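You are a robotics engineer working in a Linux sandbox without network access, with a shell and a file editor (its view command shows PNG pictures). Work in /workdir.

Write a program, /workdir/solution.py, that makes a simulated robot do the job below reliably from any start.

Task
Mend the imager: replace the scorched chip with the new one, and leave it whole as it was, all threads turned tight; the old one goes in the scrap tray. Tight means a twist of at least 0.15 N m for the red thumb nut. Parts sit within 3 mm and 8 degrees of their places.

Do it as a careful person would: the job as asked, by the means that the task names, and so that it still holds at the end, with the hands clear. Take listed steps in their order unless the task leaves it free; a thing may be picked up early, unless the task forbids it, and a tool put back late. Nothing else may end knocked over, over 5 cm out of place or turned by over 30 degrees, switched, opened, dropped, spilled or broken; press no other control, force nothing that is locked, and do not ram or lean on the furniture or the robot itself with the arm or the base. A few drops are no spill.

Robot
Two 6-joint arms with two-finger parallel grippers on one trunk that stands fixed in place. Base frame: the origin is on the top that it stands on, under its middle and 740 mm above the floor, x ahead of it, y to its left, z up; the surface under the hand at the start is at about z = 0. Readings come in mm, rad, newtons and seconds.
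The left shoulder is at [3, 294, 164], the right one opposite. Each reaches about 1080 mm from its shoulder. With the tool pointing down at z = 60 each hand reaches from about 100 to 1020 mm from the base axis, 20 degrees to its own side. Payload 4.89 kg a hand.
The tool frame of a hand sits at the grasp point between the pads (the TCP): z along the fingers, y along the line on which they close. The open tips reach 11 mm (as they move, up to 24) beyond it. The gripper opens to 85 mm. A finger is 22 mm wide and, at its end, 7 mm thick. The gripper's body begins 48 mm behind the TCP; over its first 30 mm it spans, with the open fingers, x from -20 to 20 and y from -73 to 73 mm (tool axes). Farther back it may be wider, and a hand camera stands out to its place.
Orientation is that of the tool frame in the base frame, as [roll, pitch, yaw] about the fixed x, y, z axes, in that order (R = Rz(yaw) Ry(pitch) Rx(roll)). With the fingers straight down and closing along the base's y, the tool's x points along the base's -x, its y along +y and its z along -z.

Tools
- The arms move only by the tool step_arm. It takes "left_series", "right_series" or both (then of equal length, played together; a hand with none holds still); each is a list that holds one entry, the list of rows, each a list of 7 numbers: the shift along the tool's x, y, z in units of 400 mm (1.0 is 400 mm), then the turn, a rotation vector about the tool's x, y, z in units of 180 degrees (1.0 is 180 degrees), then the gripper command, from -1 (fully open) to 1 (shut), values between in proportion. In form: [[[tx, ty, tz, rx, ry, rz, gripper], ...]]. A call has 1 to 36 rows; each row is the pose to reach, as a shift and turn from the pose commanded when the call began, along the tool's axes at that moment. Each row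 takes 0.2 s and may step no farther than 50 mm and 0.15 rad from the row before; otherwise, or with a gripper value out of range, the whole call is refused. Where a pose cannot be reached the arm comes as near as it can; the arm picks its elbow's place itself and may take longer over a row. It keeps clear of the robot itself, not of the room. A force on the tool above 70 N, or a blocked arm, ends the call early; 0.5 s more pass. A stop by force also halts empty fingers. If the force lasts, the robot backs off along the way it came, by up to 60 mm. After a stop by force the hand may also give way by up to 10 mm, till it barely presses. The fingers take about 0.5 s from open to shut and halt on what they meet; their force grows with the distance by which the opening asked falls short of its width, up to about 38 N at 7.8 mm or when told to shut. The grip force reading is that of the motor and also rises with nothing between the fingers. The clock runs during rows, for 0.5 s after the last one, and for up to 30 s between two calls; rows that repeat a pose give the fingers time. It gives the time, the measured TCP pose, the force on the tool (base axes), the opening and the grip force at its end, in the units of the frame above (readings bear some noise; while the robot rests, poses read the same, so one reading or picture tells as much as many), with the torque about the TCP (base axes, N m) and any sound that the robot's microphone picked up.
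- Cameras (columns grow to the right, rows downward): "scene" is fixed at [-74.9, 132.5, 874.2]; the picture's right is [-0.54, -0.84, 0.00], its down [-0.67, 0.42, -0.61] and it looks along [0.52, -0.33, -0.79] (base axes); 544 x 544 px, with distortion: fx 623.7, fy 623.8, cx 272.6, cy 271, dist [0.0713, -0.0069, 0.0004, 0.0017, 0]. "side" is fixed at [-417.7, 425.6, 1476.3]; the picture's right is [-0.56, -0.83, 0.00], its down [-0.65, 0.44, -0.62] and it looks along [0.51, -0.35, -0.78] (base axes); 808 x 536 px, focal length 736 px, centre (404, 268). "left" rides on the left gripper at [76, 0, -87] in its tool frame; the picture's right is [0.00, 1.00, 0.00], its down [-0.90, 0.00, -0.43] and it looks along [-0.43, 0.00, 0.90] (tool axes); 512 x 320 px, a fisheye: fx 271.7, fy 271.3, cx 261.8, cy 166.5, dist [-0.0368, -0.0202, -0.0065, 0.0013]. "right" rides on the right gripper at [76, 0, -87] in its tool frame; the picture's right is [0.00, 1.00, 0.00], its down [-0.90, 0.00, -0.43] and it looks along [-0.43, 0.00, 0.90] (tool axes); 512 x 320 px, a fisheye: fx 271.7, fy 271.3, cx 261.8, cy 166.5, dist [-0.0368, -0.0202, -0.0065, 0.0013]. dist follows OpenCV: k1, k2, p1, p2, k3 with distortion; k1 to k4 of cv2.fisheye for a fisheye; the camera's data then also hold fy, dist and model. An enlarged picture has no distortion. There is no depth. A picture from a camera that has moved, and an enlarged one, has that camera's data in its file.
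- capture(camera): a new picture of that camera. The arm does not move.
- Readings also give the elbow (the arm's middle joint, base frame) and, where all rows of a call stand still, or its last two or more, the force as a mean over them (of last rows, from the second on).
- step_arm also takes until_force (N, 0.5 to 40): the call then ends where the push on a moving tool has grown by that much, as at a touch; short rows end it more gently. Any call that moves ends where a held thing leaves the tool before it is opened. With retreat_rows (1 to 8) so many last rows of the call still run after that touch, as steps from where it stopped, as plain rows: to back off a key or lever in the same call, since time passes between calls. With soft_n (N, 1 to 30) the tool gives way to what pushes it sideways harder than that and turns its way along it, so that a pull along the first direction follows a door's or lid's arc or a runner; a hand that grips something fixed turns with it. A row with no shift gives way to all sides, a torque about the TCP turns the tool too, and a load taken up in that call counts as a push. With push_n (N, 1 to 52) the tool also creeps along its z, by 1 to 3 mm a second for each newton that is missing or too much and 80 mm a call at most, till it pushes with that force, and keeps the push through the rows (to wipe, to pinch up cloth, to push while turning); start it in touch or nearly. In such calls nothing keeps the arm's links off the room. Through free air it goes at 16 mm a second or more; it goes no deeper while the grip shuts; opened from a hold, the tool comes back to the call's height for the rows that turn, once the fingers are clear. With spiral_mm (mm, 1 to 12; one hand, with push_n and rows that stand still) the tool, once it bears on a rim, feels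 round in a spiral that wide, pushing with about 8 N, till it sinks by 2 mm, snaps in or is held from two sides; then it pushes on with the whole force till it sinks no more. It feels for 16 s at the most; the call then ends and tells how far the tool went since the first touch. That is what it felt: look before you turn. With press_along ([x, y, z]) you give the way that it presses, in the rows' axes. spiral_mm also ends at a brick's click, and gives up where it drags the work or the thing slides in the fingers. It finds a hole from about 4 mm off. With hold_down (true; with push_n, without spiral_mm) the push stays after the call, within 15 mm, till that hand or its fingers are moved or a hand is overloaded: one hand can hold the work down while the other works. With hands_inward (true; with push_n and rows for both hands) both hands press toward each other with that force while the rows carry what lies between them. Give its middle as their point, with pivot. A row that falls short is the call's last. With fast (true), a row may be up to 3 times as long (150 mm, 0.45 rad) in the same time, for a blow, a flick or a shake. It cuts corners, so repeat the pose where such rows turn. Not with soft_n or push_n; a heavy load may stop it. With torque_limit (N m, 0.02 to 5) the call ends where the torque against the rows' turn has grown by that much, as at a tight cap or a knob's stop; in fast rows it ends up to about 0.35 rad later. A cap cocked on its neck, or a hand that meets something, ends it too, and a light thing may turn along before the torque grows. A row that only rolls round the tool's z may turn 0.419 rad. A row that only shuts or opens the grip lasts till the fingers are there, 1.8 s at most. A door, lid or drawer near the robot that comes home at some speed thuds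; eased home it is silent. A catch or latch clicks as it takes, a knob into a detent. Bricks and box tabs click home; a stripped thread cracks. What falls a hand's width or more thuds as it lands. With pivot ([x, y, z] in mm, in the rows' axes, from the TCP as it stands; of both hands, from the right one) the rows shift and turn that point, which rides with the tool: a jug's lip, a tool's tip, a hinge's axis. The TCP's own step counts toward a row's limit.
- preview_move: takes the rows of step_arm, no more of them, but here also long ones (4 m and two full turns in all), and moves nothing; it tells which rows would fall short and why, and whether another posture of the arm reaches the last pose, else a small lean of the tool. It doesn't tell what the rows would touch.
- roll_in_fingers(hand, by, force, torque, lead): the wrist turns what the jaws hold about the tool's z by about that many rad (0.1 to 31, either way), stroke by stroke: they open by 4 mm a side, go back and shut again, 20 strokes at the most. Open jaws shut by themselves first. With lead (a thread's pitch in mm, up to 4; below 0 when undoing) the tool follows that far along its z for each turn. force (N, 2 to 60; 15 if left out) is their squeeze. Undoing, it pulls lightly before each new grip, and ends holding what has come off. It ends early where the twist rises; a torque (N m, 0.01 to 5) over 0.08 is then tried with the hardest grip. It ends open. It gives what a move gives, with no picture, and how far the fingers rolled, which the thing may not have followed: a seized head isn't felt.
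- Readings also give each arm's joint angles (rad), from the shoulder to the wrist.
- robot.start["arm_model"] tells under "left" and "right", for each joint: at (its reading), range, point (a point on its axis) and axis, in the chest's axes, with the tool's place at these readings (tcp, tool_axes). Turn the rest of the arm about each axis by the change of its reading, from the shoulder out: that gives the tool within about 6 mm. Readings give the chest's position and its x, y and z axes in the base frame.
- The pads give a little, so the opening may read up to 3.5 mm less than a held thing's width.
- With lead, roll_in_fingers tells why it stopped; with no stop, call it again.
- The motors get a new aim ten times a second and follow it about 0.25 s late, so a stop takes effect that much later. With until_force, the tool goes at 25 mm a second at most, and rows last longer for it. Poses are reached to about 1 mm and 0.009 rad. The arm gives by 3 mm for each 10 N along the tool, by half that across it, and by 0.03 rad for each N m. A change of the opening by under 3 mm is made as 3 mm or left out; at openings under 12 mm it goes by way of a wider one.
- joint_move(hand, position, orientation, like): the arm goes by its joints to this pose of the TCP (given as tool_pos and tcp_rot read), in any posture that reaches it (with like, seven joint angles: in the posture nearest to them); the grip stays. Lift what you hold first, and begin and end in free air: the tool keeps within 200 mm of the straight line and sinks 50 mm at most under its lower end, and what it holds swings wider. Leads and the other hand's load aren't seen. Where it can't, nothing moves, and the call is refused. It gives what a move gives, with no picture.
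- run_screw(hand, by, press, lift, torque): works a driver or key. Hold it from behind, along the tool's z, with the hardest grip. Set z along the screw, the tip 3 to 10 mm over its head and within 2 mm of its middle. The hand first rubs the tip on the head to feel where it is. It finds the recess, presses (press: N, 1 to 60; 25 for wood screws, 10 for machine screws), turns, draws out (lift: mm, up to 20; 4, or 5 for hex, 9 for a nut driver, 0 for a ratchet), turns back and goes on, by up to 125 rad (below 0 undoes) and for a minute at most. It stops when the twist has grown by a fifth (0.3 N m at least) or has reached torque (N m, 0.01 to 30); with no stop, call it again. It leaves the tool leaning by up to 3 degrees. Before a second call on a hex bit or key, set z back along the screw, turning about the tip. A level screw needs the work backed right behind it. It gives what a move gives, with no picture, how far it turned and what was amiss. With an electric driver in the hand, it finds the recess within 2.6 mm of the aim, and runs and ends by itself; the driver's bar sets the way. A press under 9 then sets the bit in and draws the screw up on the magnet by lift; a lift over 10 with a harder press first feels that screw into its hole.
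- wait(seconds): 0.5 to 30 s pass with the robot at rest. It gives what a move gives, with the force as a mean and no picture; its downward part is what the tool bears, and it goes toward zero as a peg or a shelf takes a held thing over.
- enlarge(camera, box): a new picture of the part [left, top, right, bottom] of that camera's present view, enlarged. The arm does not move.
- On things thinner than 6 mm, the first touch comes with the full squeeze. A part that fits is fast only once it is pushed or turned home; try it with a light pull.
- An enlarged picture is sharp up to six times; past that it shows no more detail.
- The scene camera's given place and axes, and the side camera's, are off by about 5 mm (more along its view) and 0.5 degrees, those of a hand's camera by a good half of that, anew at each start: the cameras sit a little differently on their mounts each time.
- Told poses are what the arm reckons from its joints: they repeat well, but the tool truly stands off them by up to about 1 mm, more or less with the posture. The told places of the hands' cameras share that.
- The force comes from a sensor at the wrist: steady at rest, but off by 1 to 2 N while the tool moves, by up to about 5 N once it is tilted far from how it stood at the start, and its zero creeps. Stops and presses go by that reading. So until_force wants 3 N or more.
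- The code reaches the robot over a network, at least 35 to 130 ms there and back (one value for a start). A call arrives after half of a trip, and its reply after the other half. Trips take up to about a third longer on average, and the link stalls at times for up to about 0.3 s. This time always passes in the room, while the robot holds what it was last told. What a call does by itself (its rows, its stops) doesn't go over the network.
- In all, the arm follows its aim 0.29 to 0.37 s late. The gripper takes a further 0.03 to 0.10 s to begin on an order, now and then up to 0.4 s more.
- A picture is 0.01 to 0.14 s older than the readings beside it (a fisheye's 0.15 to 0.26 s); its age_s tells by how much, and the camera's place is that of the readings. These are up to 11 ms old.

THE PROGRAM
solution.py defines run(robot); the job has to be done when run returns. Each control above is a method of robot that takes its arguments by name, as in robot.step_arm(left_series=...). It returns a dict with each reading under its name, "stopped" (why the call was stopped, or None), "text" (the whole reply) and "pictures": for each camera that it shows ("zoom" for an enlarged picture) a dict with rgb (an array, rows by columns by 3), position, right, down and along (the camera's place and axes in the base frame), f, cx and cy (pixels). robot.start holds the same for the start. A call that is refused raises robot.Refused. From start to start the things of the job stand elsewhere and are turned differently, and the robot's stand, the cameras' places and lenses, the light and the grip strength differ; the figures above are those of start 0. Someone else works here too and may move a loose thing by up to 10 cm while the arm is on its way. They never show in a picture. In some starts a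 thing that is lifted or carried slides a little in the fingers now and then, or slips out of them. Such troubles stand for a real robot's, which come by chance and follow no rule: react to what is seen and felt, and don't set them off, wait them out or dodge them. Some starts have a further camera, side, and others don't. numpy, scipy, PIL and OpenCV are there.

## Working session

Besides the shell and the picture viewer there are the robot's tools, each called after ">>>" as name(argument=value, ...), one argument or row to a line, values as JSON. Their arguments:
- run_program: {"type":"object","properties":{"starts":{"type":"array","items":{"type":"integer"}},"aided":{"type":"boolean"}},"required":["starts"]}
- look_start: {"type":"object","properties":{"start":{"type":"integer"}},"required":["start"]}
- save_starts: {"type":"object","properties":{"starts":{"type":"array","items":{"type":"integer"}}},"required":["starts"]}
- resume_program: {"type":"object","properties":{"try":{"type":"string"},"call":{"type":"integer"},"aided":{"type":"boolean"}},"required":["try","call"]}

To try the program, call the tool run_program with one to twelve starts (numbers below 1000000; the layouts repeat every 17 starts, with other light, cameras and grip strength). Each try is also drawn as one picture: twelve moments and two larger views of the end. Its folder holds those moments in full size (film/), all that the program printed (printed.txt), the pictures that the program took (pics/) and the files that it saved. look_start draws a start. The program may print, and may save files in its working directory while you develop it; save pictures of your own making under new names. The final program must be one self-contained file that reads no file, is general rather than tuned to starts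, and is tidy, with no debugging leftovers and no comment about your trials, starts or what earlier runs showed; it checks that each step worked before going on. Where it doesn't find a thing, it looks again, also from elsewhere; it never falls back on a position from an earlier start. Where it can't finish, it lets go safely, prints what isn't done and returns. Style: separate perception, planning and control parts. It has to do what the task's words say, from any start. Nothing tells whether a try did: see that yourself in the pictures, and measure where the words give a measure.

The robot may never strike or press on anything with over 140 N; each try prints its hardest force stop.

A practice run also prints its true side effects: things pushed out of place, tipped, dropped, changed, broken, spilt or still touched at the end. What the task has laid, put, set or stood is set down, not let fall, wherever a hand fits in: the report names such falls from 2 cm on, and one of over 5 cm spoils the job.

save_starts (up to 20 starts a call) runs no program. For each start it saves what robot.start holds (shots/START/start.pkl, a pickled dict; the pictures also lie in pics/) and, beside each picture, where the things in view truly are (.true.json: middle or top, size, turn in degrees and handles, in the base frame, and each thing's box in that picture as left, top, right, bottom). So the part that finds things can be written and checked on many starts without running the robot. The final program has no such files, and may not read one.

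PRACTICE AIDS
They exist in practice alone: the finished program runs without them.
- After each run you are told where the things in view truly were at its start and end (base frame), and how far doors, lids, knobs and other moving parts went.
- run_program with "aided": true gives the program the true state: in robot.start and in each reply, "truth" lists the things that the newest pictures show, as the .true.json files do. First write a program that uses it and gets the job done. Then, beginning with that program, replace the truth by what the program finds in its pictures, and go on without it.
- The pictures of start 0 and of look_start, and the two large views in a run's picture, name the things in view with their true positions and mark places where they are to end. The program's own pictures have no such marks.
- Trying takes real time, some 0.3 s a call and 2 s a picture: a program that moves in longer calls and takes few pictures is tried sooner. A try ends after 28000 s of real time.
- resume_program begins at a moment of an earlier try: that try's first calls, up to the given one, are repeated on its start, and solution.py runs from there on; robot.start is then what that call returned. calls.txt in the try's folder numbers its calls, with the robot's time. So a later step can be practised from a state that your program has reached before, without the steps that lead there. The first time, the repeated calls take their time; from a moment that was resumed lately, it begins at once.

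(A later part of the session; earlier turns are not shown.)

View /tmp/m0.png

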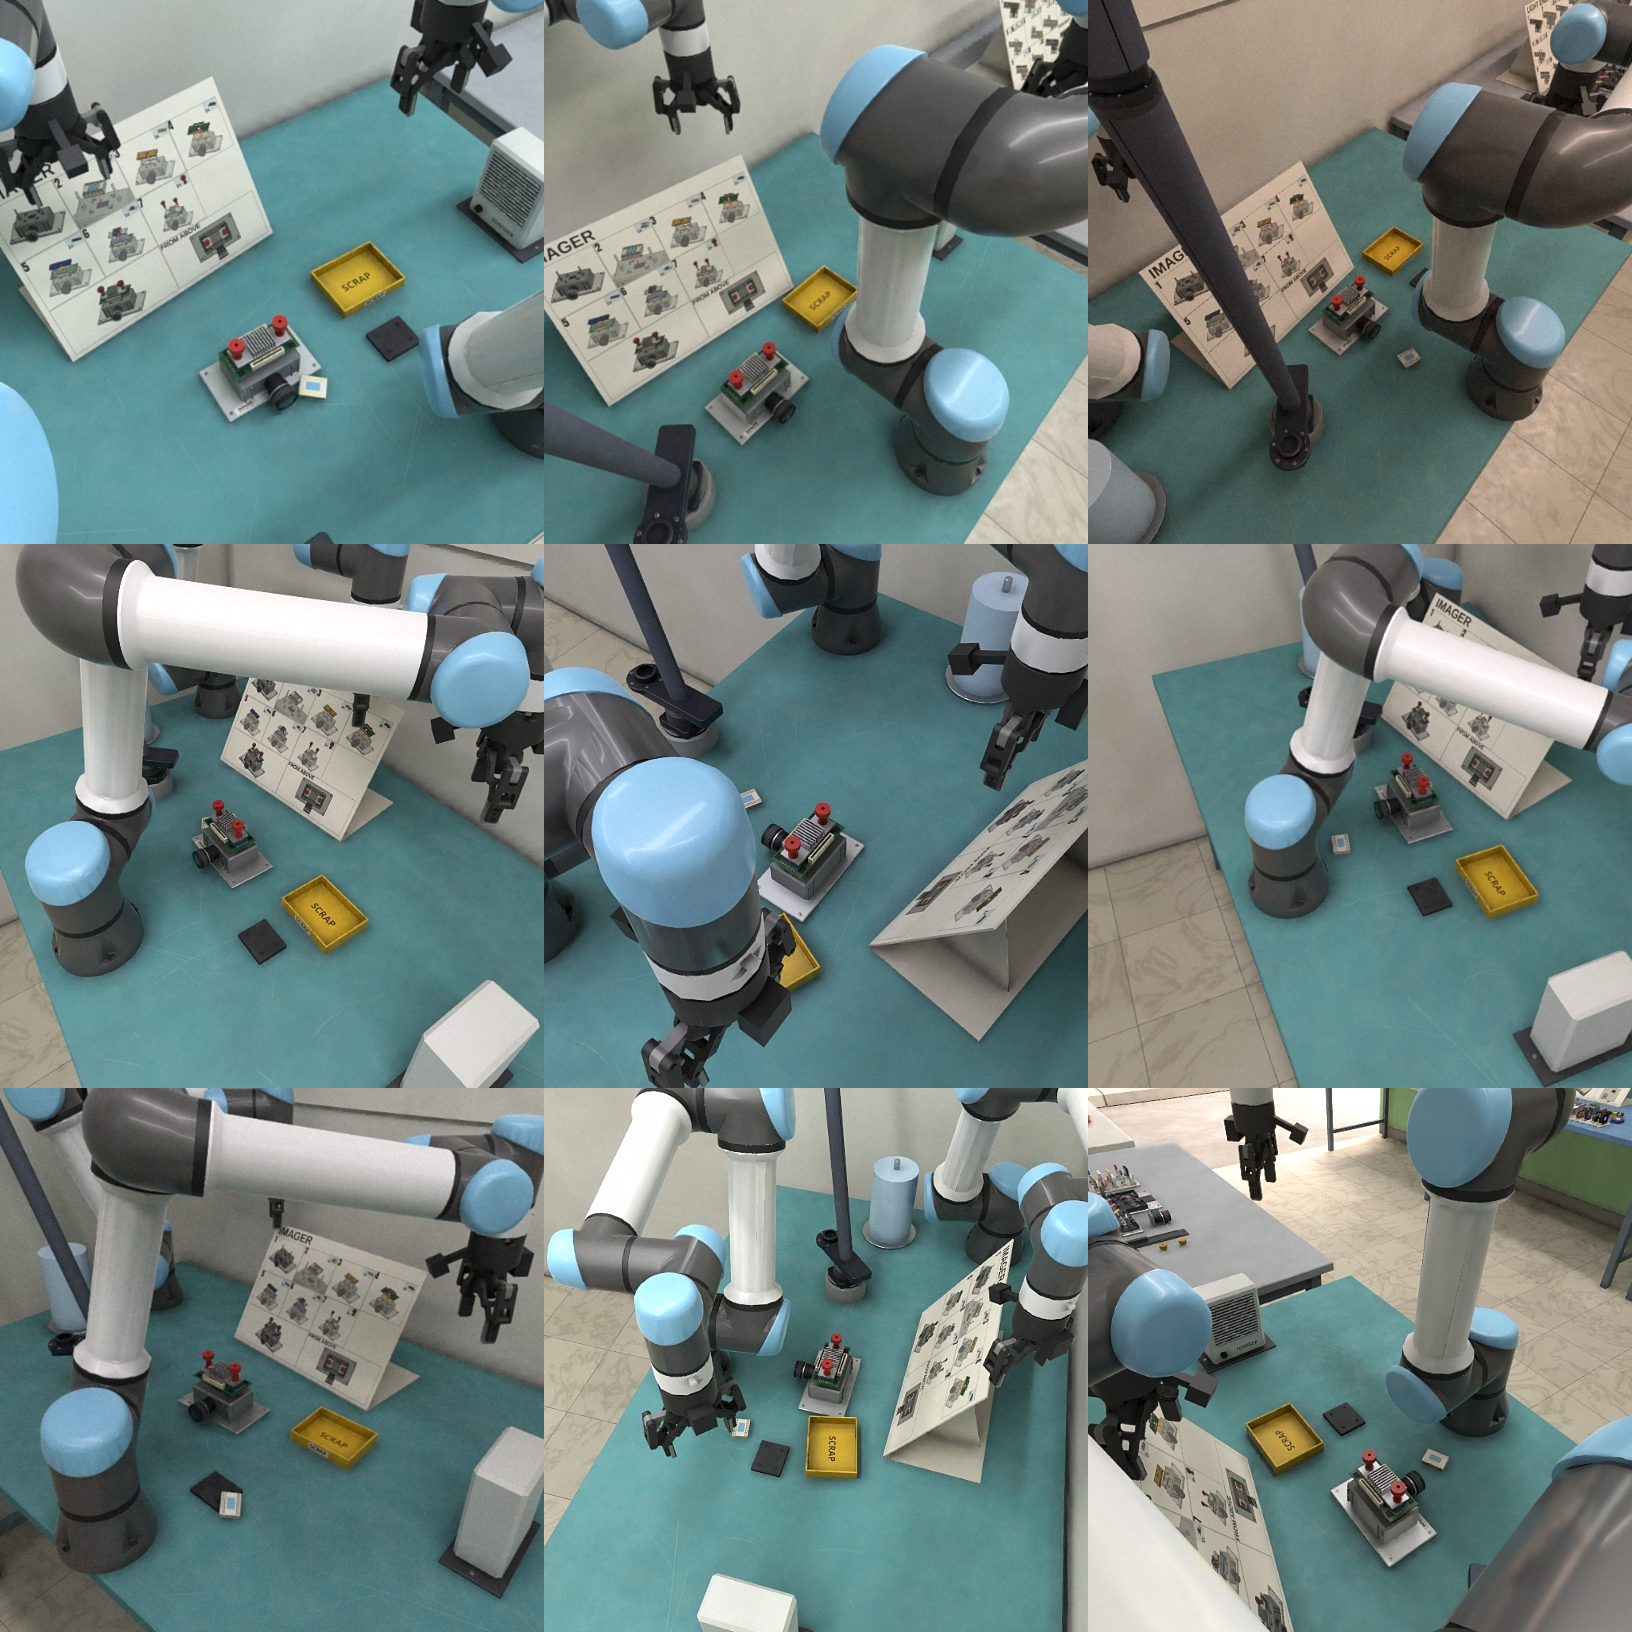

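View /tmp/m1.png

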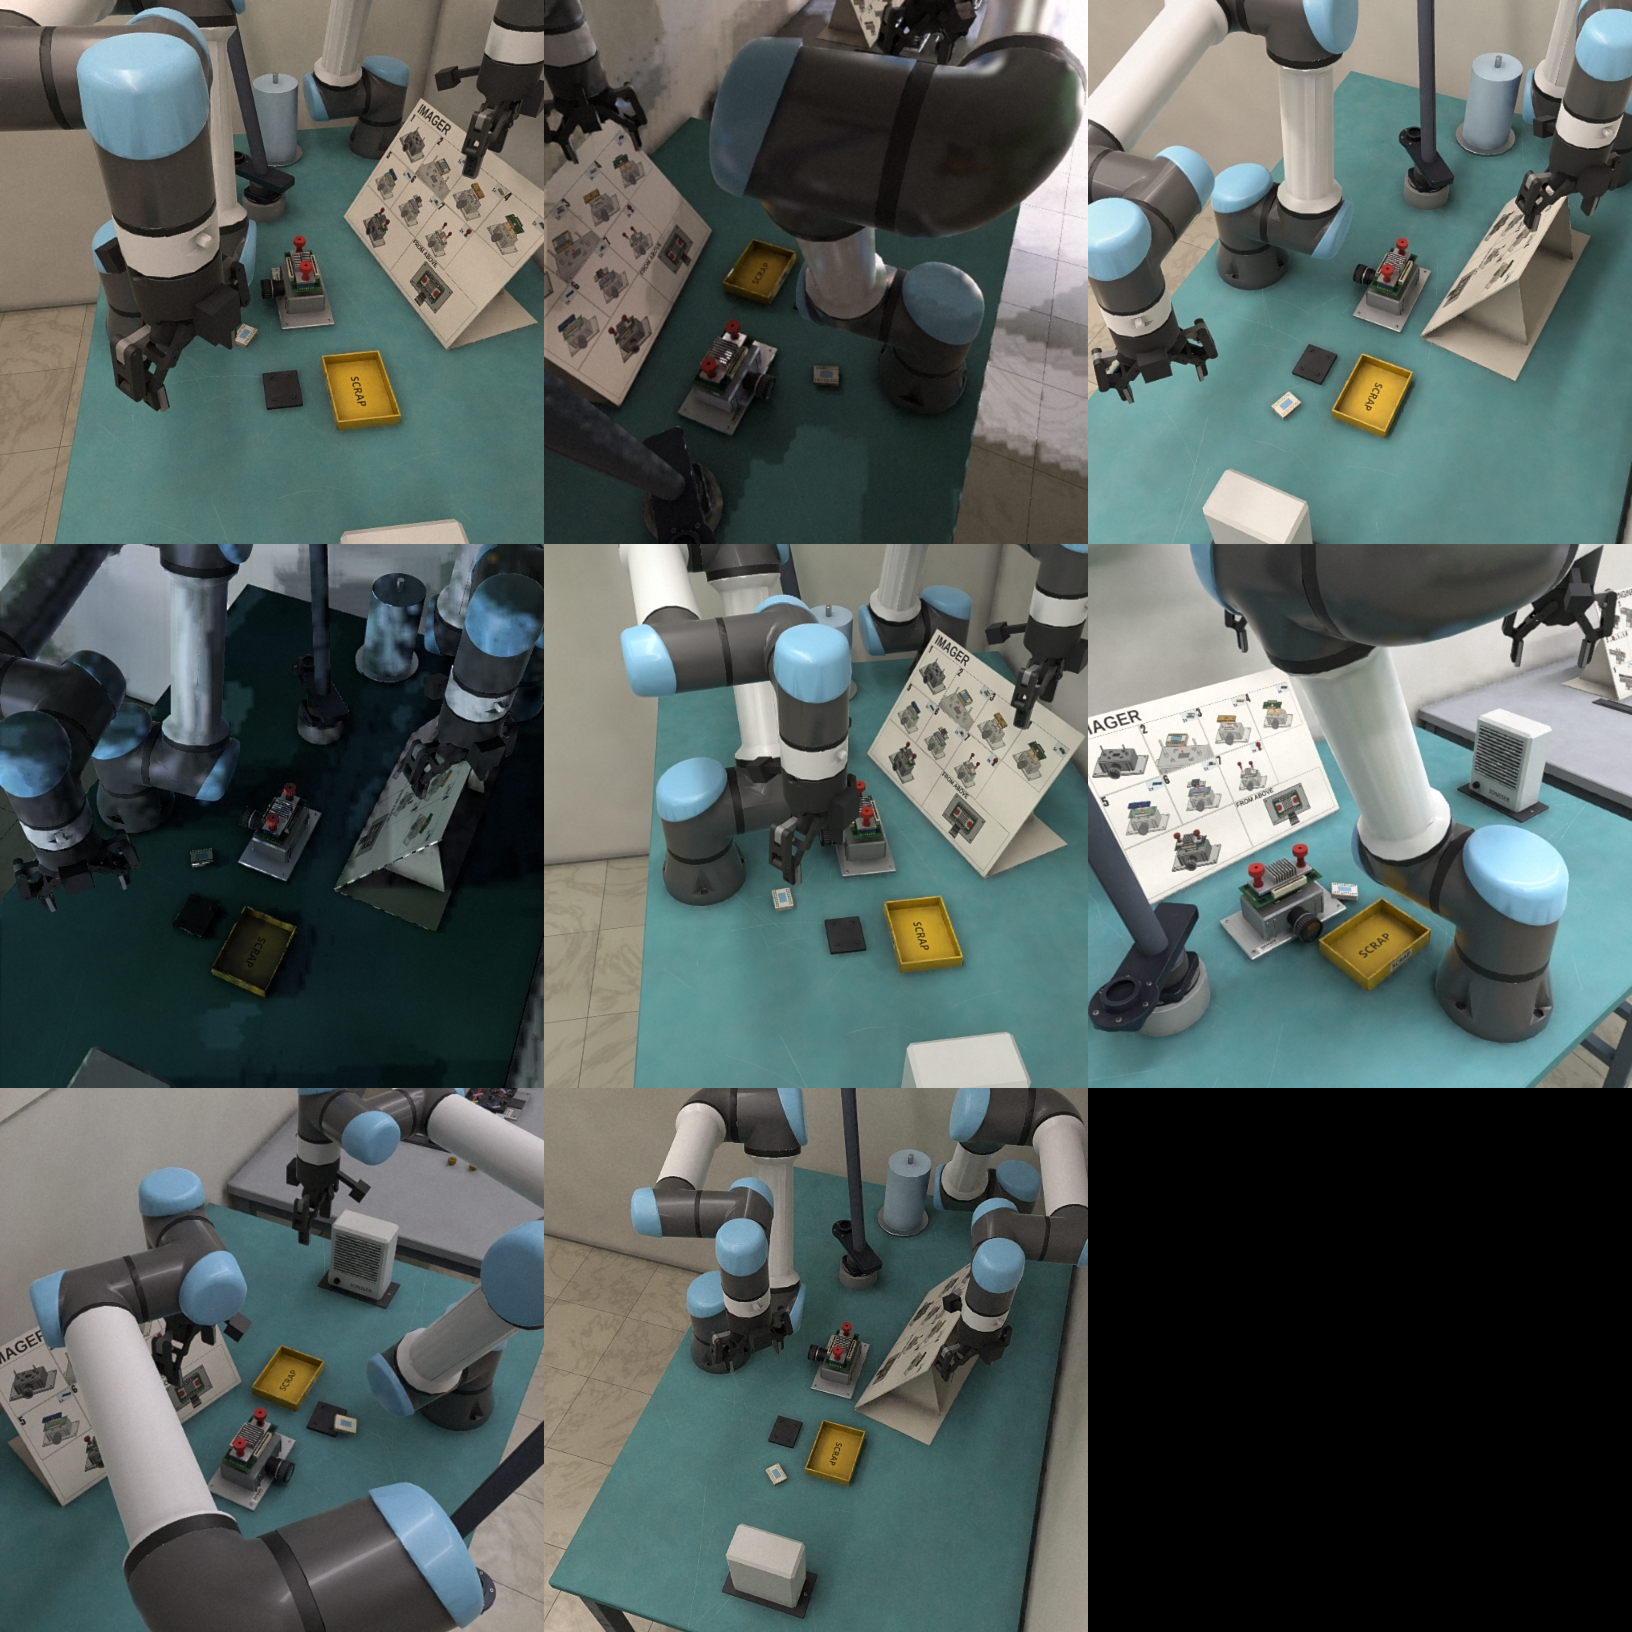

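```bash
cd /workdir; mkdir -p dev; cat > dev/base.py <<'E'
import numpy as np, cv2, pickle
from scipy.spatial.transform import Rotation as Rot, Slerp

def down(yaw):
    """tool pointing down, tool x along azimuth yaw"""
    c,s=np.cos(yaw),np.sin(yaw)
    return np.array([[c,s,0],[s,-c,0],[0,0,-1.]])

class Arm:
    def __init__(s,robot,side):
        s.robot=robot; s.side=side; s.grip=-1.; s.take(robot.start); s.sync()
    def take(s,r):
        s.last=r
        s.p=np.array(r[s.side+'_tool_pos'],float); s.R=Rot.from_euler('xyz',r[s.side+'_tcp_rot']).as_matrix()
        s.gap=r[s.side+'_finger_gap']; s.F=np.array(r[s.side+'_wrist_force']); s.q=r[s.side+'_joint angles']
        return r
    def sync(s): s.cp=s.p.copy(); s.cR=s.R.copy()
    def rows(s,poses):
        out=[]
        for p,R,g in poses:
            out.append([*(s.cR.T@(p-s.cp)/400),*(Rot.from_matrix(s.cR.T@R).as_rotvec()/np.pi),g])
        return [[list(map(float,r)) for r in out]]
    def play(s,poses,**kw):
        r=s.robot.step_arm(**{s.side+'_series':s.rows(poses)},**kw); s.take(r)
        if r['stopped']: s.sync()
        else: s.cp,s.cR=poses[-1][0].copy(),poses[-1][1].copy()
        s.grip=poses[-1][2]
        return r
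    def go(s,p=None,R=None,gap=None,step=40,turn=0.14,hold=1,**kw):
        p=s.cp if p is None else np.array(p,float); R=s.cR if R is None else R
        g=s.grip if gap is None else float(np.clip(1-2*gap/85,-1,1))
        rv=Rot.from_matrix(s.cR.T@R).as_rotvec()
        n=max(1,int(np.ceil(max(np.linalg.norm(p-s.cp)/step,np.linalg.norm(rv)/turn))))
        poses=[(s.cp+(p-s.cp)*i/n,s.cR@Rot.from_rotvec(rv*i/n).as_matrix(),g) for i in range(1,n+1)]
        poses+=[poses[-1]]*hold
        while poses:
            r=s.play(poses[:36],**kw); poses=poses[36:]
            if r['stopped']: break
        return r
def say(tag,r):
    print('==',tag,'stopped:',r['stopped']); print('   '+' | '.join(l for l in r['text'].split('\n') if not l.startswith(('left_','chest'))))
E
cat > dev/e1.py <<'E'
def run(robot):
    a=Arm(robot,'right')
    for box in ([0,70,280,350],[0,130,140,270],[100,70,240,210],[0,220,140,360],[130,170,270,310],[190,300,330,440]):
        r=robot.enlarge(camera='scene',box=box)
    print(r['text']); print({k:(v if k!='rgb' else v.shape) for k,v in r['pictures']['zoom'].items()})
    r=a.go([380,-100,230],down(np.pi)); print(r['text']); print(list(r), list(r['pictures']))
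    r=robot.capture(camera='right'); print(r['text'])
    r=robot.enlarge(camera='right',box=[160,40,360,240]); print(r['text']);print({k:(v if k!='rgb' else v.shape) for k,v in r['pictures']['zoom'].items()})
    r=a.go([342,-100,170],down(np.pi)); say('low',r)
    r=robot.enlarge(camera='right',box=[160,40,360,240])
    r=a.go([342,-100,170],down(np.pi/2)); say('low',r)
    r=robot.enlarge(camera='right',box=[160,40,360,240])
    r=a.go([342,-100,170],down(np.pi)); say('low',r)
    r=a.go([342,-100,170],down(-np.pi/2)); say('low',r)
    r=robot.enlarge(camera='right',box=[160,40,360,240])
    r=a.go([342,-100,170],down(np.pi)); say('low',r)
    r=a.go([300,-160,120],down(np.pi)) if False else a.go([285,-160,150],down(np.pi)); say('chip',r)
    r=robot.enlarge(camera='right',box=[200,70,320,190])
E
cat dev/base.py dev/e1.py > solution.py
```

```text
(no output)
```

>>> run_program(
  starts=[0],
  aided=true,
)

```text
start 0: the program ran to its end; ended at 20 s after 19 calls; force stops 0; side effects: none; picture: runs/002_start0/film.png
truly, at the start (base frame, mm): new chip middle [271.0, -152.0, 9.0], turned 52.0 degrees; chip driver board middle [342.0, -100.0, 76.0], turned -90.0 degrees; backing plate middle [342.0, -100.0, 76.0], turned -90.0 degrees; finned chip cooler middle [342.0, -100.0, 90.0], turned -90.0 degrees; red thumb nut middle [342.0, -63.0, 101.0], turned -90.0 degrees; red thumb nut middle [342.0, -137.0, 101.0], turned -90.0 degrees; scrap tray top [400.0, -335.0, 4.0], turned -90.0 degrees; imager leaflet middle [643.0, -51.0, 133.0], turned -82.0 degrees; scrap tray middle [400.0, -335.0, 13.0], turned -90.0 degrees; chip carrier middle [275.0, -315.0, 6.0], turned -90.0 degrees
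truly, at the end (base frame, mm): new chip middle [271.0, -152.0, 9.0], turned 52.0 degrees; chip driver board middle [342.0, -100.0, 76.0], turned -90.0 degrees; backing plate middle [342.0, -100.0, 76.0], turned -90.0 degrees; finned chip cooler middle [342.0, -100.0, 90.0], turned -90.0 degrees; red thumb nut middle [342.0, -63.0, 101.0], turned -90.0 degrees; red thumb nut middle [342.0, -137.0, 101.0], turned -90.0 degrees; scrap tray top [400.0, -335.0, 4.0], turned -90.0 degrees; chip carrier middle [275.0, -315.0, 6.0], turned -90.0 degrees; scrap tray middle [400.0, -335.0, 13.0], turned -90.0 degrees; imager leaflet middle [643.0, -51.0, 133.0], turned -82.0 degrees
(512, 512, 3)}
== low stopped: None
   clock: 5.0 | right_tool_pos: [341.6, -100.2, 169.8] | right_tcp_rot: [-3.14, 0.002, 3.14] | right_wrist_force: [0.3, -0.6, -0.2] | right_torque: [0.08, 0.05, 0.02] | right_finger_gap: 85.1 | right_finger_force: 0.1 | right_joint angles: [0.531, -0.11, 0.0, 2.142, 2.033, 1.574, 0.532] | right_elbow: [16.0, -438.0, 586.1] | right joints allow a turn about the tool's z of: [2.443, -3.491]
== low stopped: None
   clock: 8.5 | right_tool_pos: [342.0, -100.2, 169.7] | right_tcp_rot: [3.142, -0.002, 1.571] | right_wrist_force: [0.1, -0.2, 0.1] | right_torque: [0.02, 0.02, 0.01] | right_finger_gap: 85.1 | right_finger_force: 0.0 | right_joint angles: [0.527, -0.11, 0.0, 2.143, 2.033, 1.569, 2.098] | right_elbow: [15.9, -437.2, 586.1] | right joints allow a turn about the tool's z of: [0.873, -5.061]
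== low stopped: None
   clock: 11.9 | right_tool_pos: [342.1, -100.0, 169.7] | right_tcp_rot: [-3.14, -0.004, 3.14] | right_wrist_force: [0.5, -0.7, 0.0] | right_torque: [0.1, 0.07, 0.02] | right_finger_gap: 85.1 | right_finger_force: 0.0 | right_joint angles: [0.529, -0.106, 0.0, 2.138, 2.028, 1.571, 0.529] | right_elbow: [17.0, -437.1, 587.0] | right joints allow a turn about the tool's z of: [2.443, -3.491]
== low stopped: None
   clock: 15.3 | right_tool_pos: [342.0, -99.8, 169.5] | right_tcp_rot: [3.137, -0.002, -1.574] | right_wrist_force: [0.0, -0.7, 0.0] | right_torque: [0.1, 0.0, 0.0] | right_finger_gap: 85.1 | right_finger_force: 0.0 | right_joint angles: [0.529, -0.106, 0.0, 2.138, 2.026, 1.569, -1.038] | right_elbow: [17.9, -437.0, 586.9] | right joints allow a turn about the tool's z of: [4.014, -1.92]
== low stopped: None
   clock: 18.7 | right_tool_pos: [341.9, -99.8, 169.4] | right_tcp_rot: [3.139, 0.001, 3.142] | right_wrist_force: [0.0, -0.7, 0.0] | right_torque: [0.09, -0.01, 0.01] | right_finger_gap: 85.1 | right_finger_force: 0.0 | right_joint angles: [0.529, -0.11, 0.0, 2.143, 2.037, 1.571, 0.529] | right_elbow: [15.8, -437.1, 585.9] | right joints allow a turn about the tool's z of: [2.443, -3.491]
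== chip stopped: None
   clock: 20.2 | right_tool_pos: [284.5, -159.7, 149.7] | right_tcp_rot: [3.139, 0.001, 3.142] | right_wrist_force: [0.4, 0.1, -0.1] | right_torque: [0.0, 0.04, -0.01] | right_finger_gap: 85.1 | right_finger_force: 0.1 | right_joint angles: [0.457, -0.323, 0.0, 2.358, 2.037, 1.569, 0.457] | right_elbow: [-64.0, -472.9, 567.1] | right joints allow a turn about the tool's z of: [2.443, -3.491]
```

```bash
cd /workdir; ls runs/002_start0 runs/002_start0/pics; cat runs/002_start0/calls.txt; head -120 runs/002_start0/printed.txt | cut -c1-900
```

```text
runs/002_start0:
calls.txt
film
film.png
pics
printed.txt
solution.py

runs/002_start0/pics:
000_left.json
000_left.png
000_right.json
000_right.png
000_scene.json
000_scene.png
000_side.json
000_side.png
001_zoom.json
001_zoom.png
002_zoom.json
002_zoom.png
003_zoom.json
003_zoom.png
004_zoom.json
004_zoom.png
005_zoom.json
005_zoom.png
006_zoom.json
006_zoom.png
008_right.json
008_right.png
009_zoom.json
009_zoom.png
012_zoom.json
012_zoom.png
014_zoom.json
014_zoom.png
018_zoom.json
018_zoom.png
022_zoom.json
022_zoom.png
1 0.1 s enlarge
2 0.2 s enlarge
3 0.3 s enlarge
4 0.4 s enlarge
5 0.5 s enlarge
6 0.6 s enlarge
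7 3.5 s step_arm
8 3.6 s capture
9 3.7 s enlarge
10 5.0 s step_arm
11 5.2 s enlarge
12 8.5 s step_arm
13 8.6 s enlarge
14 11.9 s step_arm
15 15.3 s step_arm
16 15.3 s enlarge
17 18.7 s step_arm
18 20.2 s step_arm
19 20.3 s enlarge
3.89 times; it has an f, cx and cy of its own
{'position': array([-74.9, 132.5, 874.2]), 'right': array([-0.5369, -0.8436,  0.    ]), 'down': array([-0.6656,  0.4236, -0.6144]), 'along': array([ 0.5184, -0.3299, -0.789 ]), 'f': 2426.0, 'cx': 320.8, 'cy': -111.2, 'age_s': 0.094, 'rgb': (544, 544, 3)}
clock: 3.5
left_tool_pos: [559.3, 45.6, 315.5]
left_tcp_rot: [3.142, 0.0, 3.141]
left_wrist_force: [0.1, 0.1, 0.1]
left_torque: [-0.02, 0.02, 0.0]
left_finger_gap: 85.1
left_finger_force: 0.0
left_joint angles: [0.428, 0.281, 0.0, 1.326, 1.607, 1.571, 0.428]
left_elbow: [163.9, 365.0, 572.0]
right_tool_pos: [379.7, -99.5, 229.6]
right_tcp_rot: [-3.138, 0.002, 3.14]
right_wrist_force: [0.2, -0.8, -0.2]
right_torque: [0.12, 0.02, 0.01]
right_finger_gap: 85.1
right_finger_force: 0.1
right_joint angles: [0.489, -0.099, 0.0, 1.969, 1.869, 1.574, 0.49]
right_elbow: [19.9, -433.0, 587.0]
right joints allow a turn about the tool's z of: [2.443, -3.491]
chest position: [-0.1, 0.1, 164.0]
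chest axes: [[1.0, 0.0001, 0.0], [-0.0001, 1.0, 0.0], [0.0, 0.0, 1.0]]
['stopped', 'text', 'clock', 'left_tool_pos', 'left_tcp_rot', 'left_wrist_force', 'left_torque', 'left_finger_gap', 'left_finger_force', 'left_joint angles', 'left_elbow', 'right_tool_pos', 'right_tcp_rot', 'right_wrist_force', 'right_torque', 'right_finger_gap', 'right_finger_force', 'right_joint angles', 'right_elbow', "right joints allow a turn about the tool's z of", 'chest position', 'chest axes', 'truth', 'pictures'] []
taken
2.20 times; it has an f, cx and cy of its own
{'position': array([ 303.2, -100.5,  315.8]), 'right': array([ 0.0016,  1.    , -0.0035]), 'down': array([9.022e-01, 1.000e-04, 4.313e-01]), 'along': array([ 0.4313, -0.0039, -0.9022]), 'f': 599.0, 'cx': 261.0, 'cy': 330.0, 'age_s': 0.249, 'rgb': (512, 512, 3)}
== low stopped: None
   clock: 5.0 | right_tool_pos: [341.6, -100.2, 169.8] | right_tcp_rot: [-3.14, 0.002, 3.14] | right_wrist_force: [0.3, -0.6, -0.2] | right_torque: [0.08, 0.05, 0.02] | right_finger_gap: 85.1 | right_finger_force: 0.1 | right_joint angles: [0.531, -0.11, 0.0, 2.142, 2.033, 1.574, 0.532] | right_elbow: [16.0, -438.0, 586.1] | right joints allow a turn about the tool's z of: [2.443, -3.491]
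== low stopped: None
   clock: 8.5 | right_tool_pos: [342.0, -100.2, 169.7] | right_tcp_rot: [3.142, -0.002, 1.571] | right_wrist_force: [0.1, -0.2, 0.1] | right_torque: [0.02, 0.02, 0.01] | right_finger_gap: 85.1 | right_finger_force: 0.0 | right_joint angles: [0.527, -0.11, 0.0, 2.143, 2.033, 1.569, 2.098] | right_elbow: [15.9, -437.2, 586.1] | right joints allow a turn about the tool's z of: [0.873, -5.061]
== low stopped: None
   clock: 11.9 | right_tool_pos: [342.1, -100.0, 169.7] | right_tcp_rot: [-3.14, -0.004, 3.14] | right_wrist_force: [0.5, -0.7, 0.0] | right_torque: [0.1, 0.07, 0.02] | right_finger_gap: 85.1 | right_finger_force: 0.0 | right_joint angles: [0.529, -0.106, 0.0, 2.138, 2.028, 1.571, 0.529] | right_elbow: [17.0, -437.1, 587.0] | right joints allow a turn about the tool's z of: [2.443, -3.491]
== low stopped: None
   clock: 15.3 | right_tool_pos: [342.0, -99.8, 169.5] | right_tcp_rot: [3.137, -0.002, -1.574] | right_wrist_force: [0.0, -0.7, 0.0] | right_torque: [0.1, 0.0, 0.0] | right_finger_gap: 85.1 | right_finger_force: 0.0 | right_joint angles: [0.529, -0.106, 0.0, 2.138, 2.026, 1.569, -1.038] | right_elbow: [17.9, -437.0, 586.9] | right joints allow a turn about the tool's z of: [4.014, -1.92]
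== low stopped: None
   clock: 18.7 | right_tool_pos: [341.9, -99.8, 169.4] | right_tcp_rot: [3.139, 0.001, 3.142] | right_wrist_force: [0.0, -0.7, 0.0] | right_torque: [0.09, -0.01, 0.01] | right_finger_gap: 85.1 | right_finger_force: 0.0 | right_joint angles: [0.529, -0.11, 0.0, 2.143, 2.037, 1.571, 0.529] | right_elbow: [15.8, -437.1, 585.9] | right joints allow a turn about the tool's z of: [2.443, -3.491]
== chip stopped: None
   clock: 20.2 | right_tool_pos: [284.5, -159.7, 149.7] | right_tcp_rot: [3.139, 0.001, 3.142] | right_wrist_force: [0.4, 0.1, -0.1] | right_torque: [0.0, 0.04, -0.01] | right_finger_gap: 85.1 | right_finger_force: 0.1 | right_joint angles: [0.457, -0.323, 0.0, 2.358, 2.037, 1.569, 0.457] | right_elbow: [-64.0, -472.9, 567.1] | right joints allow a turn about the tool's z of: [2.443, -3.491]
```

```bash
cd /workdir; cat > mont.py <<'E'
import sys
from PIL import Image, ImageDraw
out,cols,size=sys.argv[1],int(sys.argv[2]),int(sys.argv[3])
fs=sys.argv[4:]
ims=[Image.open(f).convert('RGB') for f in fs]
ims=[im.resize((size,int(im.height*size/im.width)),Image.LANCZOS) for im in ims]
h=max(im.height for im in ims)
rows=(len(ims)+cols-1)//cols
W=Image.new('RGB',(size*cols,h*rows))
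for i,im in enumerate(ims):
    ImageDraw.Draw(im).text((3,3),'/'.join(fs[i].split('/')[-3:]).replace('pics/',''),fill=(255,0,255))
    W.paste(im,(i%cols*size,i//cols*h))
W.save(out)
E
P=runs/002_start0/pics; python3 mont.py /tmp/a.png 2 700 $P/002_zoom.png $P/003_zoom.png $P/004_zoom.png $P/005_zoom.png;  python3 mont.py /tmp/b.png 3 544 $P/006_zoom.png $P/009_zoom.png $P/012_zoom.png $P/014_zoom.png $P/018_zoom.png $P/022_zoom.png
```

```text
(no output)
```

View /tmp/a.png

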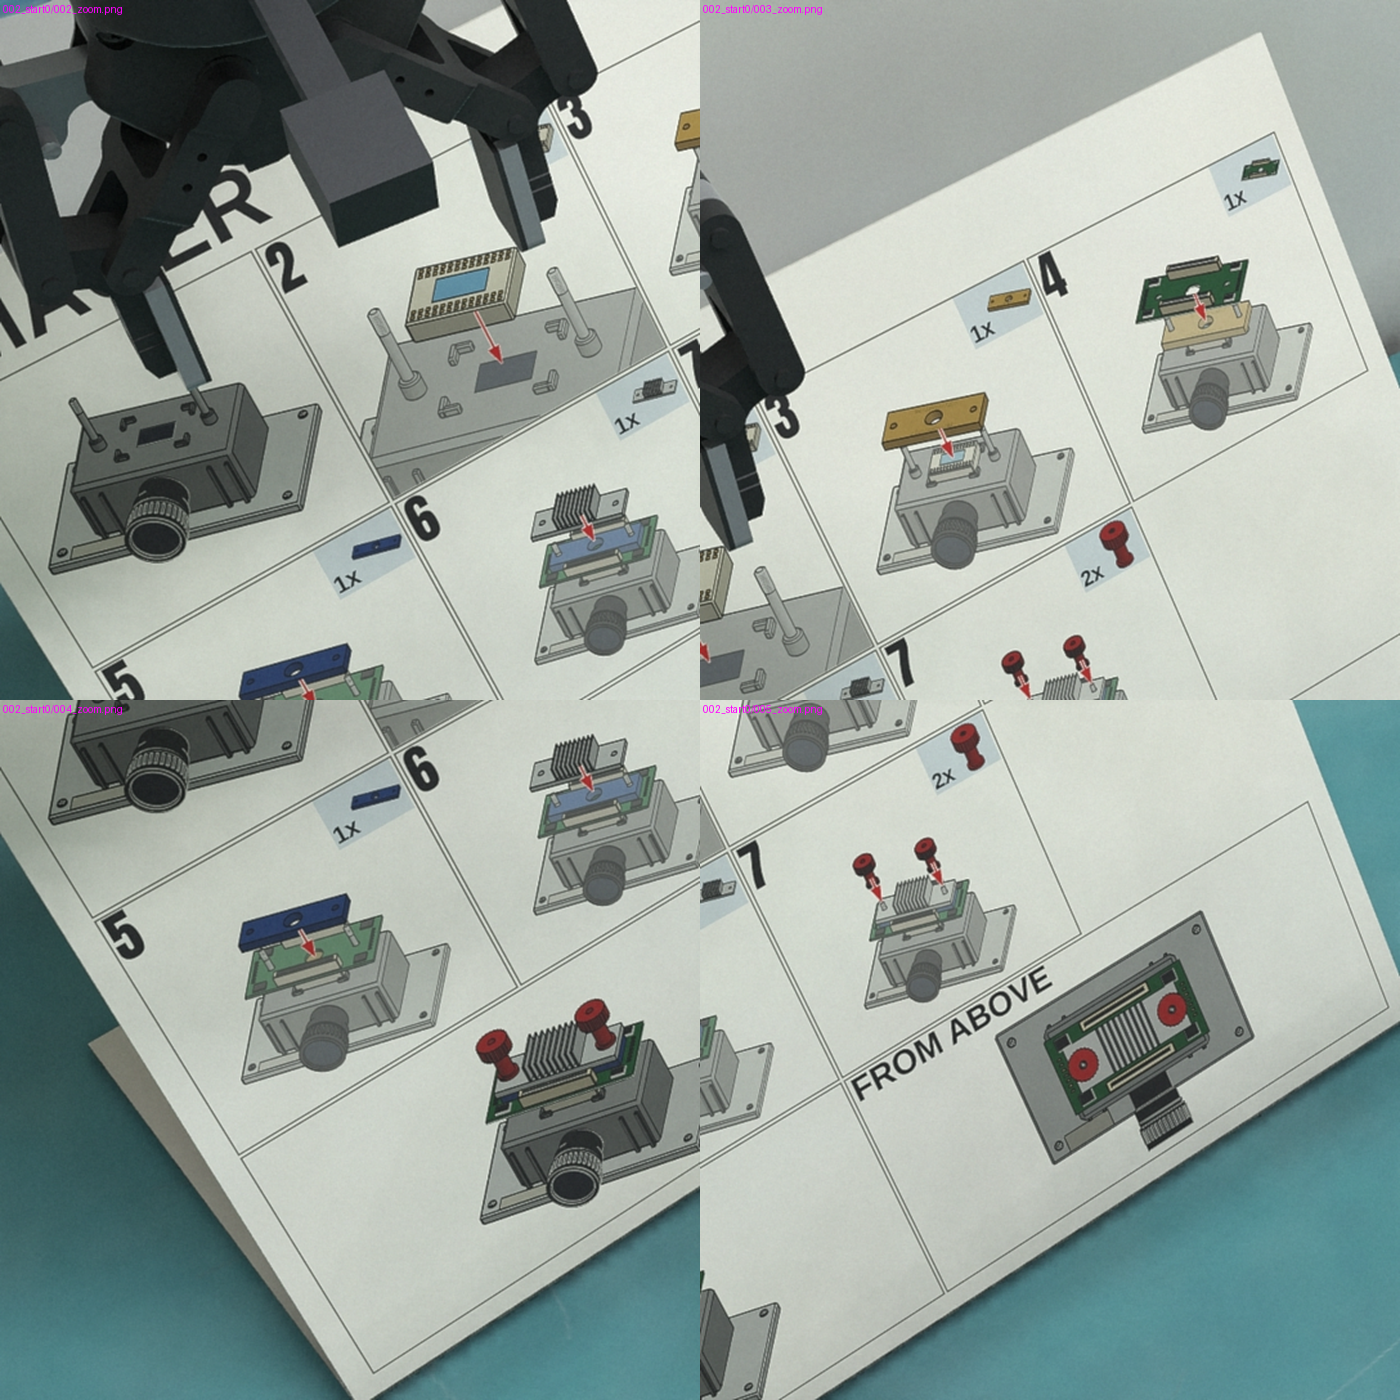

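View /tmp/b.png

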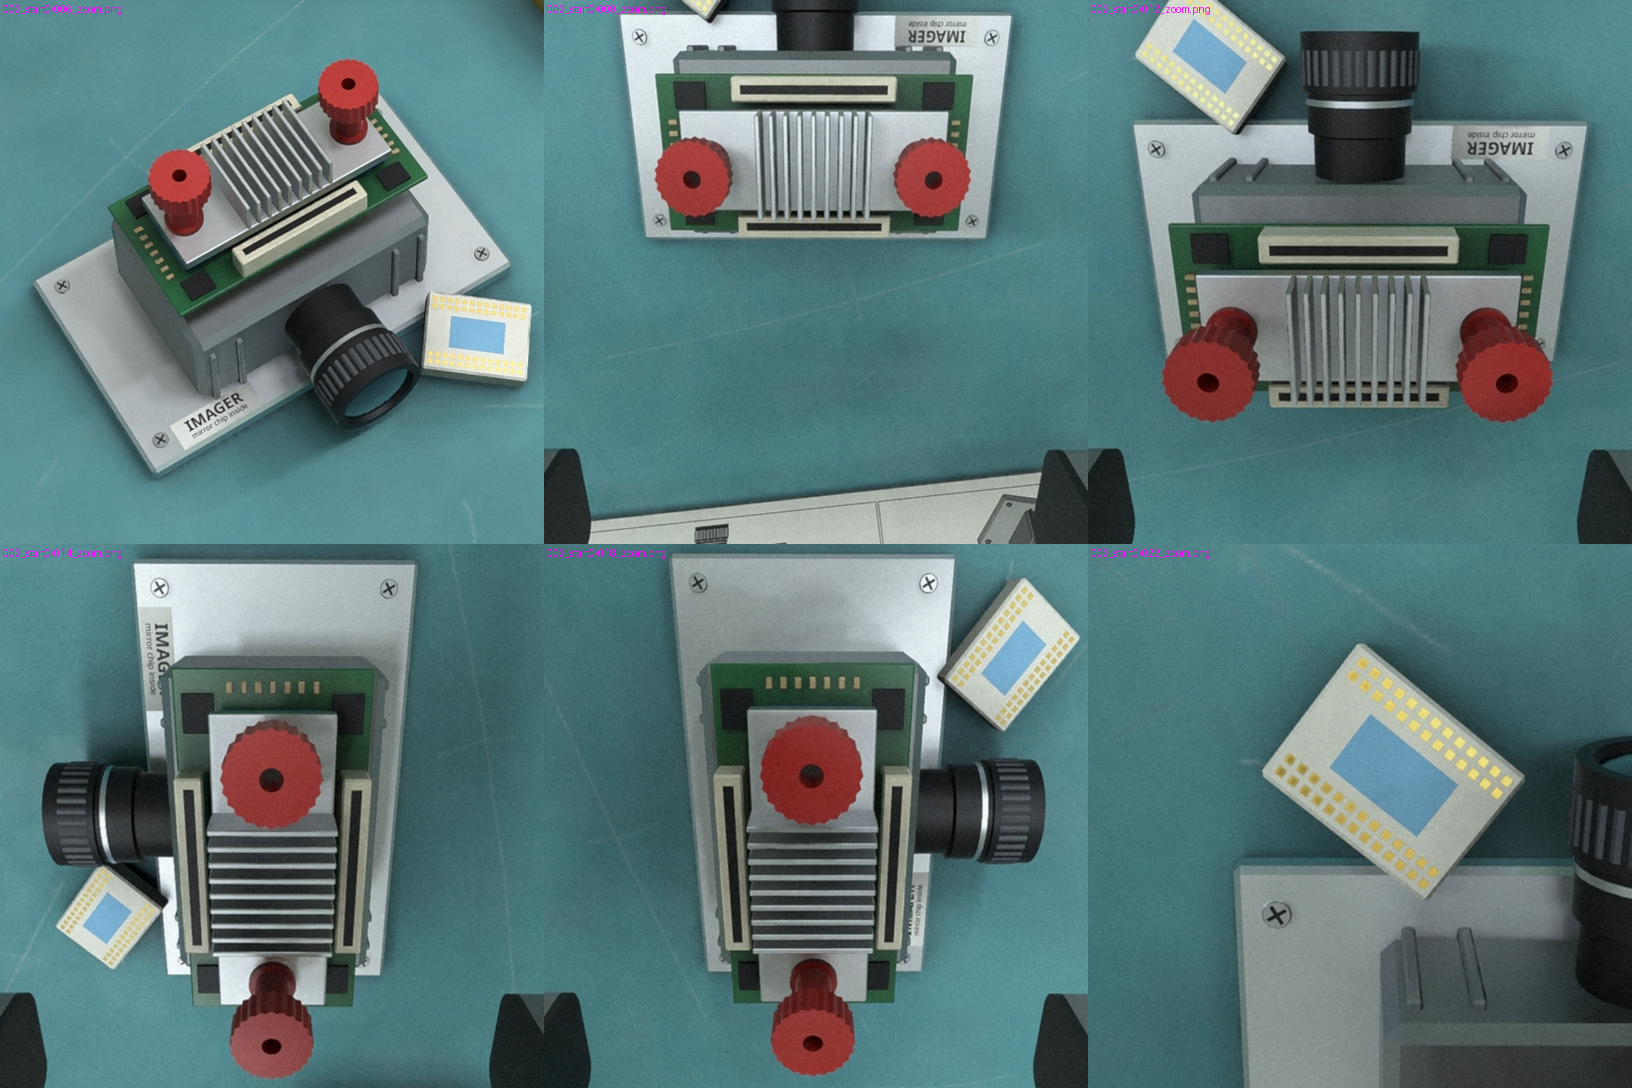

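```bash
cd /workdir; cat > dev/e2.py <<'E'
def tr(r,names=('nut',)):
    for t in r.get('truth',[]):
        if any(n in t['name'] for n in names): print('      T',t['name'],t.get('centre'),t.get('yaw'),t.get('tilt'),t.get('foot_top_z'))
def run(robot):
    a=Arm(robot,'right')
    a.go([440,-180,150],down(np.pi))
    for gap in (85,56,34,20,0):
        a.go([440,-180,35],gap=gap,hold=3)
        r=a.go([440,-180,0],until_force=4,step=2,hold=0); say(f'touch {gap}',r)
        r=a.take(robot.wait(seconds=0.5)); say('wait',r)
    a.go([440,-180,170],gap=40)
    a.go([342,-63,170],down(np.pi/2))
    r=a.go([342,-63,130]); say('at nut',r)
    r=robot.enlarge(camera='right',box=[160,120,360,320]); tr(r)
    for i in range(4):
        r=a.take(robot.roll_in_fingers(hand='right',by=-6.28,force=30,lead=-1.0)); say('roll',r); a.sync()
        r=robot.enlarge(camera='right',box=[160,120,360,320]); tr(r)
E
cat dev/base.py dev/e2.py > solution.py
```

```text
(no output)
```

>>> run_program(
  starts=[0],
  aided=true,
)

```text
start 0: the program ran to its end; ended at 164 s after 28 calls; force stops 0; side effects: none; picture: runs/003_start0/film.png
truly, at the start (base frame, mm): new chip middle [271.0, -152.0, 9.0], turned 52.0 degrees; chip driver board middle [342.0, -100.0, 76.0], turned -90.0 degrees; backing plate middle [342.0, -100.0, 76.0], turned -90.0 degrees; finned chip cooler middle [342.0, -100.0, 90.0], turned -90.0 degrees; red thumb nut middle [342.0, -63.0, 101.0], turned -90.0 degrees; red thumb nut middle [342.0, -137.0, 101.0], turned -90.0 degrees; scrap tray top [400.0, -335.0, 4.0], turned -90.0 degrees; imager leaflet middle [643.0, -51.0, 133.0], turned -82.0 degrees; scrap tray middle [400.0, -335.0, 13.0], turned -90.0 degrees; chip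 carrier middle [275.0, -315.0, 6.0], turned -90.0 degrees
truly, at the end (base frame, mm): new chip middle [271.0, -152.0, 9.0], turned 52.0 degrees; chip driver board middle [342.0, -100.0, 76.0], turned -89.0 degrees; backing plate middle [342.0, -100.0, 76.0], turned -89.0 degrees; finned chip cooler middle [342.0, -100.0, 90.0], turned -89.0 degrees; red thumb nut middle [342.0, -63.0, 104.0], turned -94.0 degrees; red thumb nut middle [342.0, -137.0, 101.0], turned -90.0 degrees; scrap tray top [400.0, -335.0, 4.0], turned -90.0 degrees; imager leaflet middle [643.0, -51.0, 133.0], turned -82.0 degrees; chip carrier middle [275.0, -315.0, 6.0], turned -90.0 degrees; scrap tray middle [400.0, -335.0, 13.0], turned -90.0 degrees
.157, 1.566, 2.164] | right_elbow: [62.1, -410.1, 589.1] | right joints allow a turn about the tool's z of: [0.873, -5.236]
      T red thumb nut [342.0, -63.0, 101.0] -90.0 0 [85.0, 117.0]
      T red thumb nut [342.0, -137.0, 101.0] -90.0 0 [85.0, 117.0]
== roll stopped: None
   clock: 60.3 | right_tool_pos: [342.2, -63.4, 131.3] | right_tcp_rot: [3.137, 0.005, -1.576] | right_wrist_force: [0.3, -0.4, 0.0] | right_mean force: [0.23, -0.51, 0.1] | right_torque: [0.05, 0.03, -0.01] | right_finger_gap: 35.0 | right_finger_force: 0.0 | right_joint angles: [0.599, 0.016, 0.0, 2.136, 2.152, 1.564, -0.967] | right_elbow: [62.1, -410.1, 589.1] | fingers rolled: -6.283 | strokes: 3
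      T red thumb nut [342.0, -63.0, 102.0] -91.0 0 [86.0, 118.0]
      T red thumb nut [342.0, -137.0, 101.0] -90.0 0 [85.0, 117.0]
== roll stopped: None
   clock: 94.1 | right_tool_pos: [342.3, -63.5, 132.1] | right_tcp_rot: [3.13, 0.007, -1.578] | right_wrist_force: [0.3, -0.7, -0.3] | right_mean force: [0.3, -0.76, -0.19] | right_torque: [0.09, 0.05, -0.01] | right_finger_gap: 35.0 | right_finger_force: 0.1 | right_joint angles: [0.595, 0.016, 0.0, 2.133, 2.143, 1.557, -0.97] | right_elbow: [62.1, -410.1, 589.1] | fingers rolled: -6.283 | strokes: 4
      T red thumb nut [342.0, -63.0, 103.0] -92.0 0 [87.0, 119.0]
      T red thumb nut [342.0, -137.0, 101.0] -90.0 0 [85.0, 117.0]
== roll stopped: None
   clock: 128.4 | right_tool_pos: [342.6, -63.6, 132.6] | right_tcp_rot: [3.119, 0.01, -1.578] | right_wrist_force: [0.5, -0.6, -0.5] | right_mean force: [0.47, -0.52, -0.53] | right_torque: [0.07, 0.07, -0.01] | right_finger_gap: 35.0 | right_finger_force: 0.1 | right_joint angles: [0.59, 0.017, 0.0, 2.128, 2.131, 1.55, -0.974] | right_elbow: [62.1, -410.1, 589.1] | fingers rolled: -6.283 | strokes: 4
      T red thumb nut [342.0, -63.0, 103.0] -93.0 0 [87.0, 119.0]
      T red thumb nut [342.0, -137.0, 101.0] -90.0 0 [85.0, 117.0]
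== roll stopped: None
   clock: 164.1 | right_tool_pos: [342.7, -64.0, 133.8] | right_tcp_rot: [3.11, 0.012, -1.576] | right_wrist_force: [0.3, -0.6, -0.2] | right_mean force: [0.35, -0.41, -0.2] | right_torque: [0.08, 0.04, -0.02] | right_finger_gap: 35.0 | right_finger_force: 0.1 | right_joint angles: [0.585, 0.017, 0.0, 2.122, 2.119, 1.543, -0.981] | right_elbow: [62.1, -410.1, 589.1] | fingers rolled: -6.283 | strokes: 4
      T red thumb nut [342.0, -63.0, 104.0] -94.0 0 [88.0, 120.0]
      T red thumb nut [342.0, -137.0, 101.0] -90.0 0 [85.0, 117.0]
```

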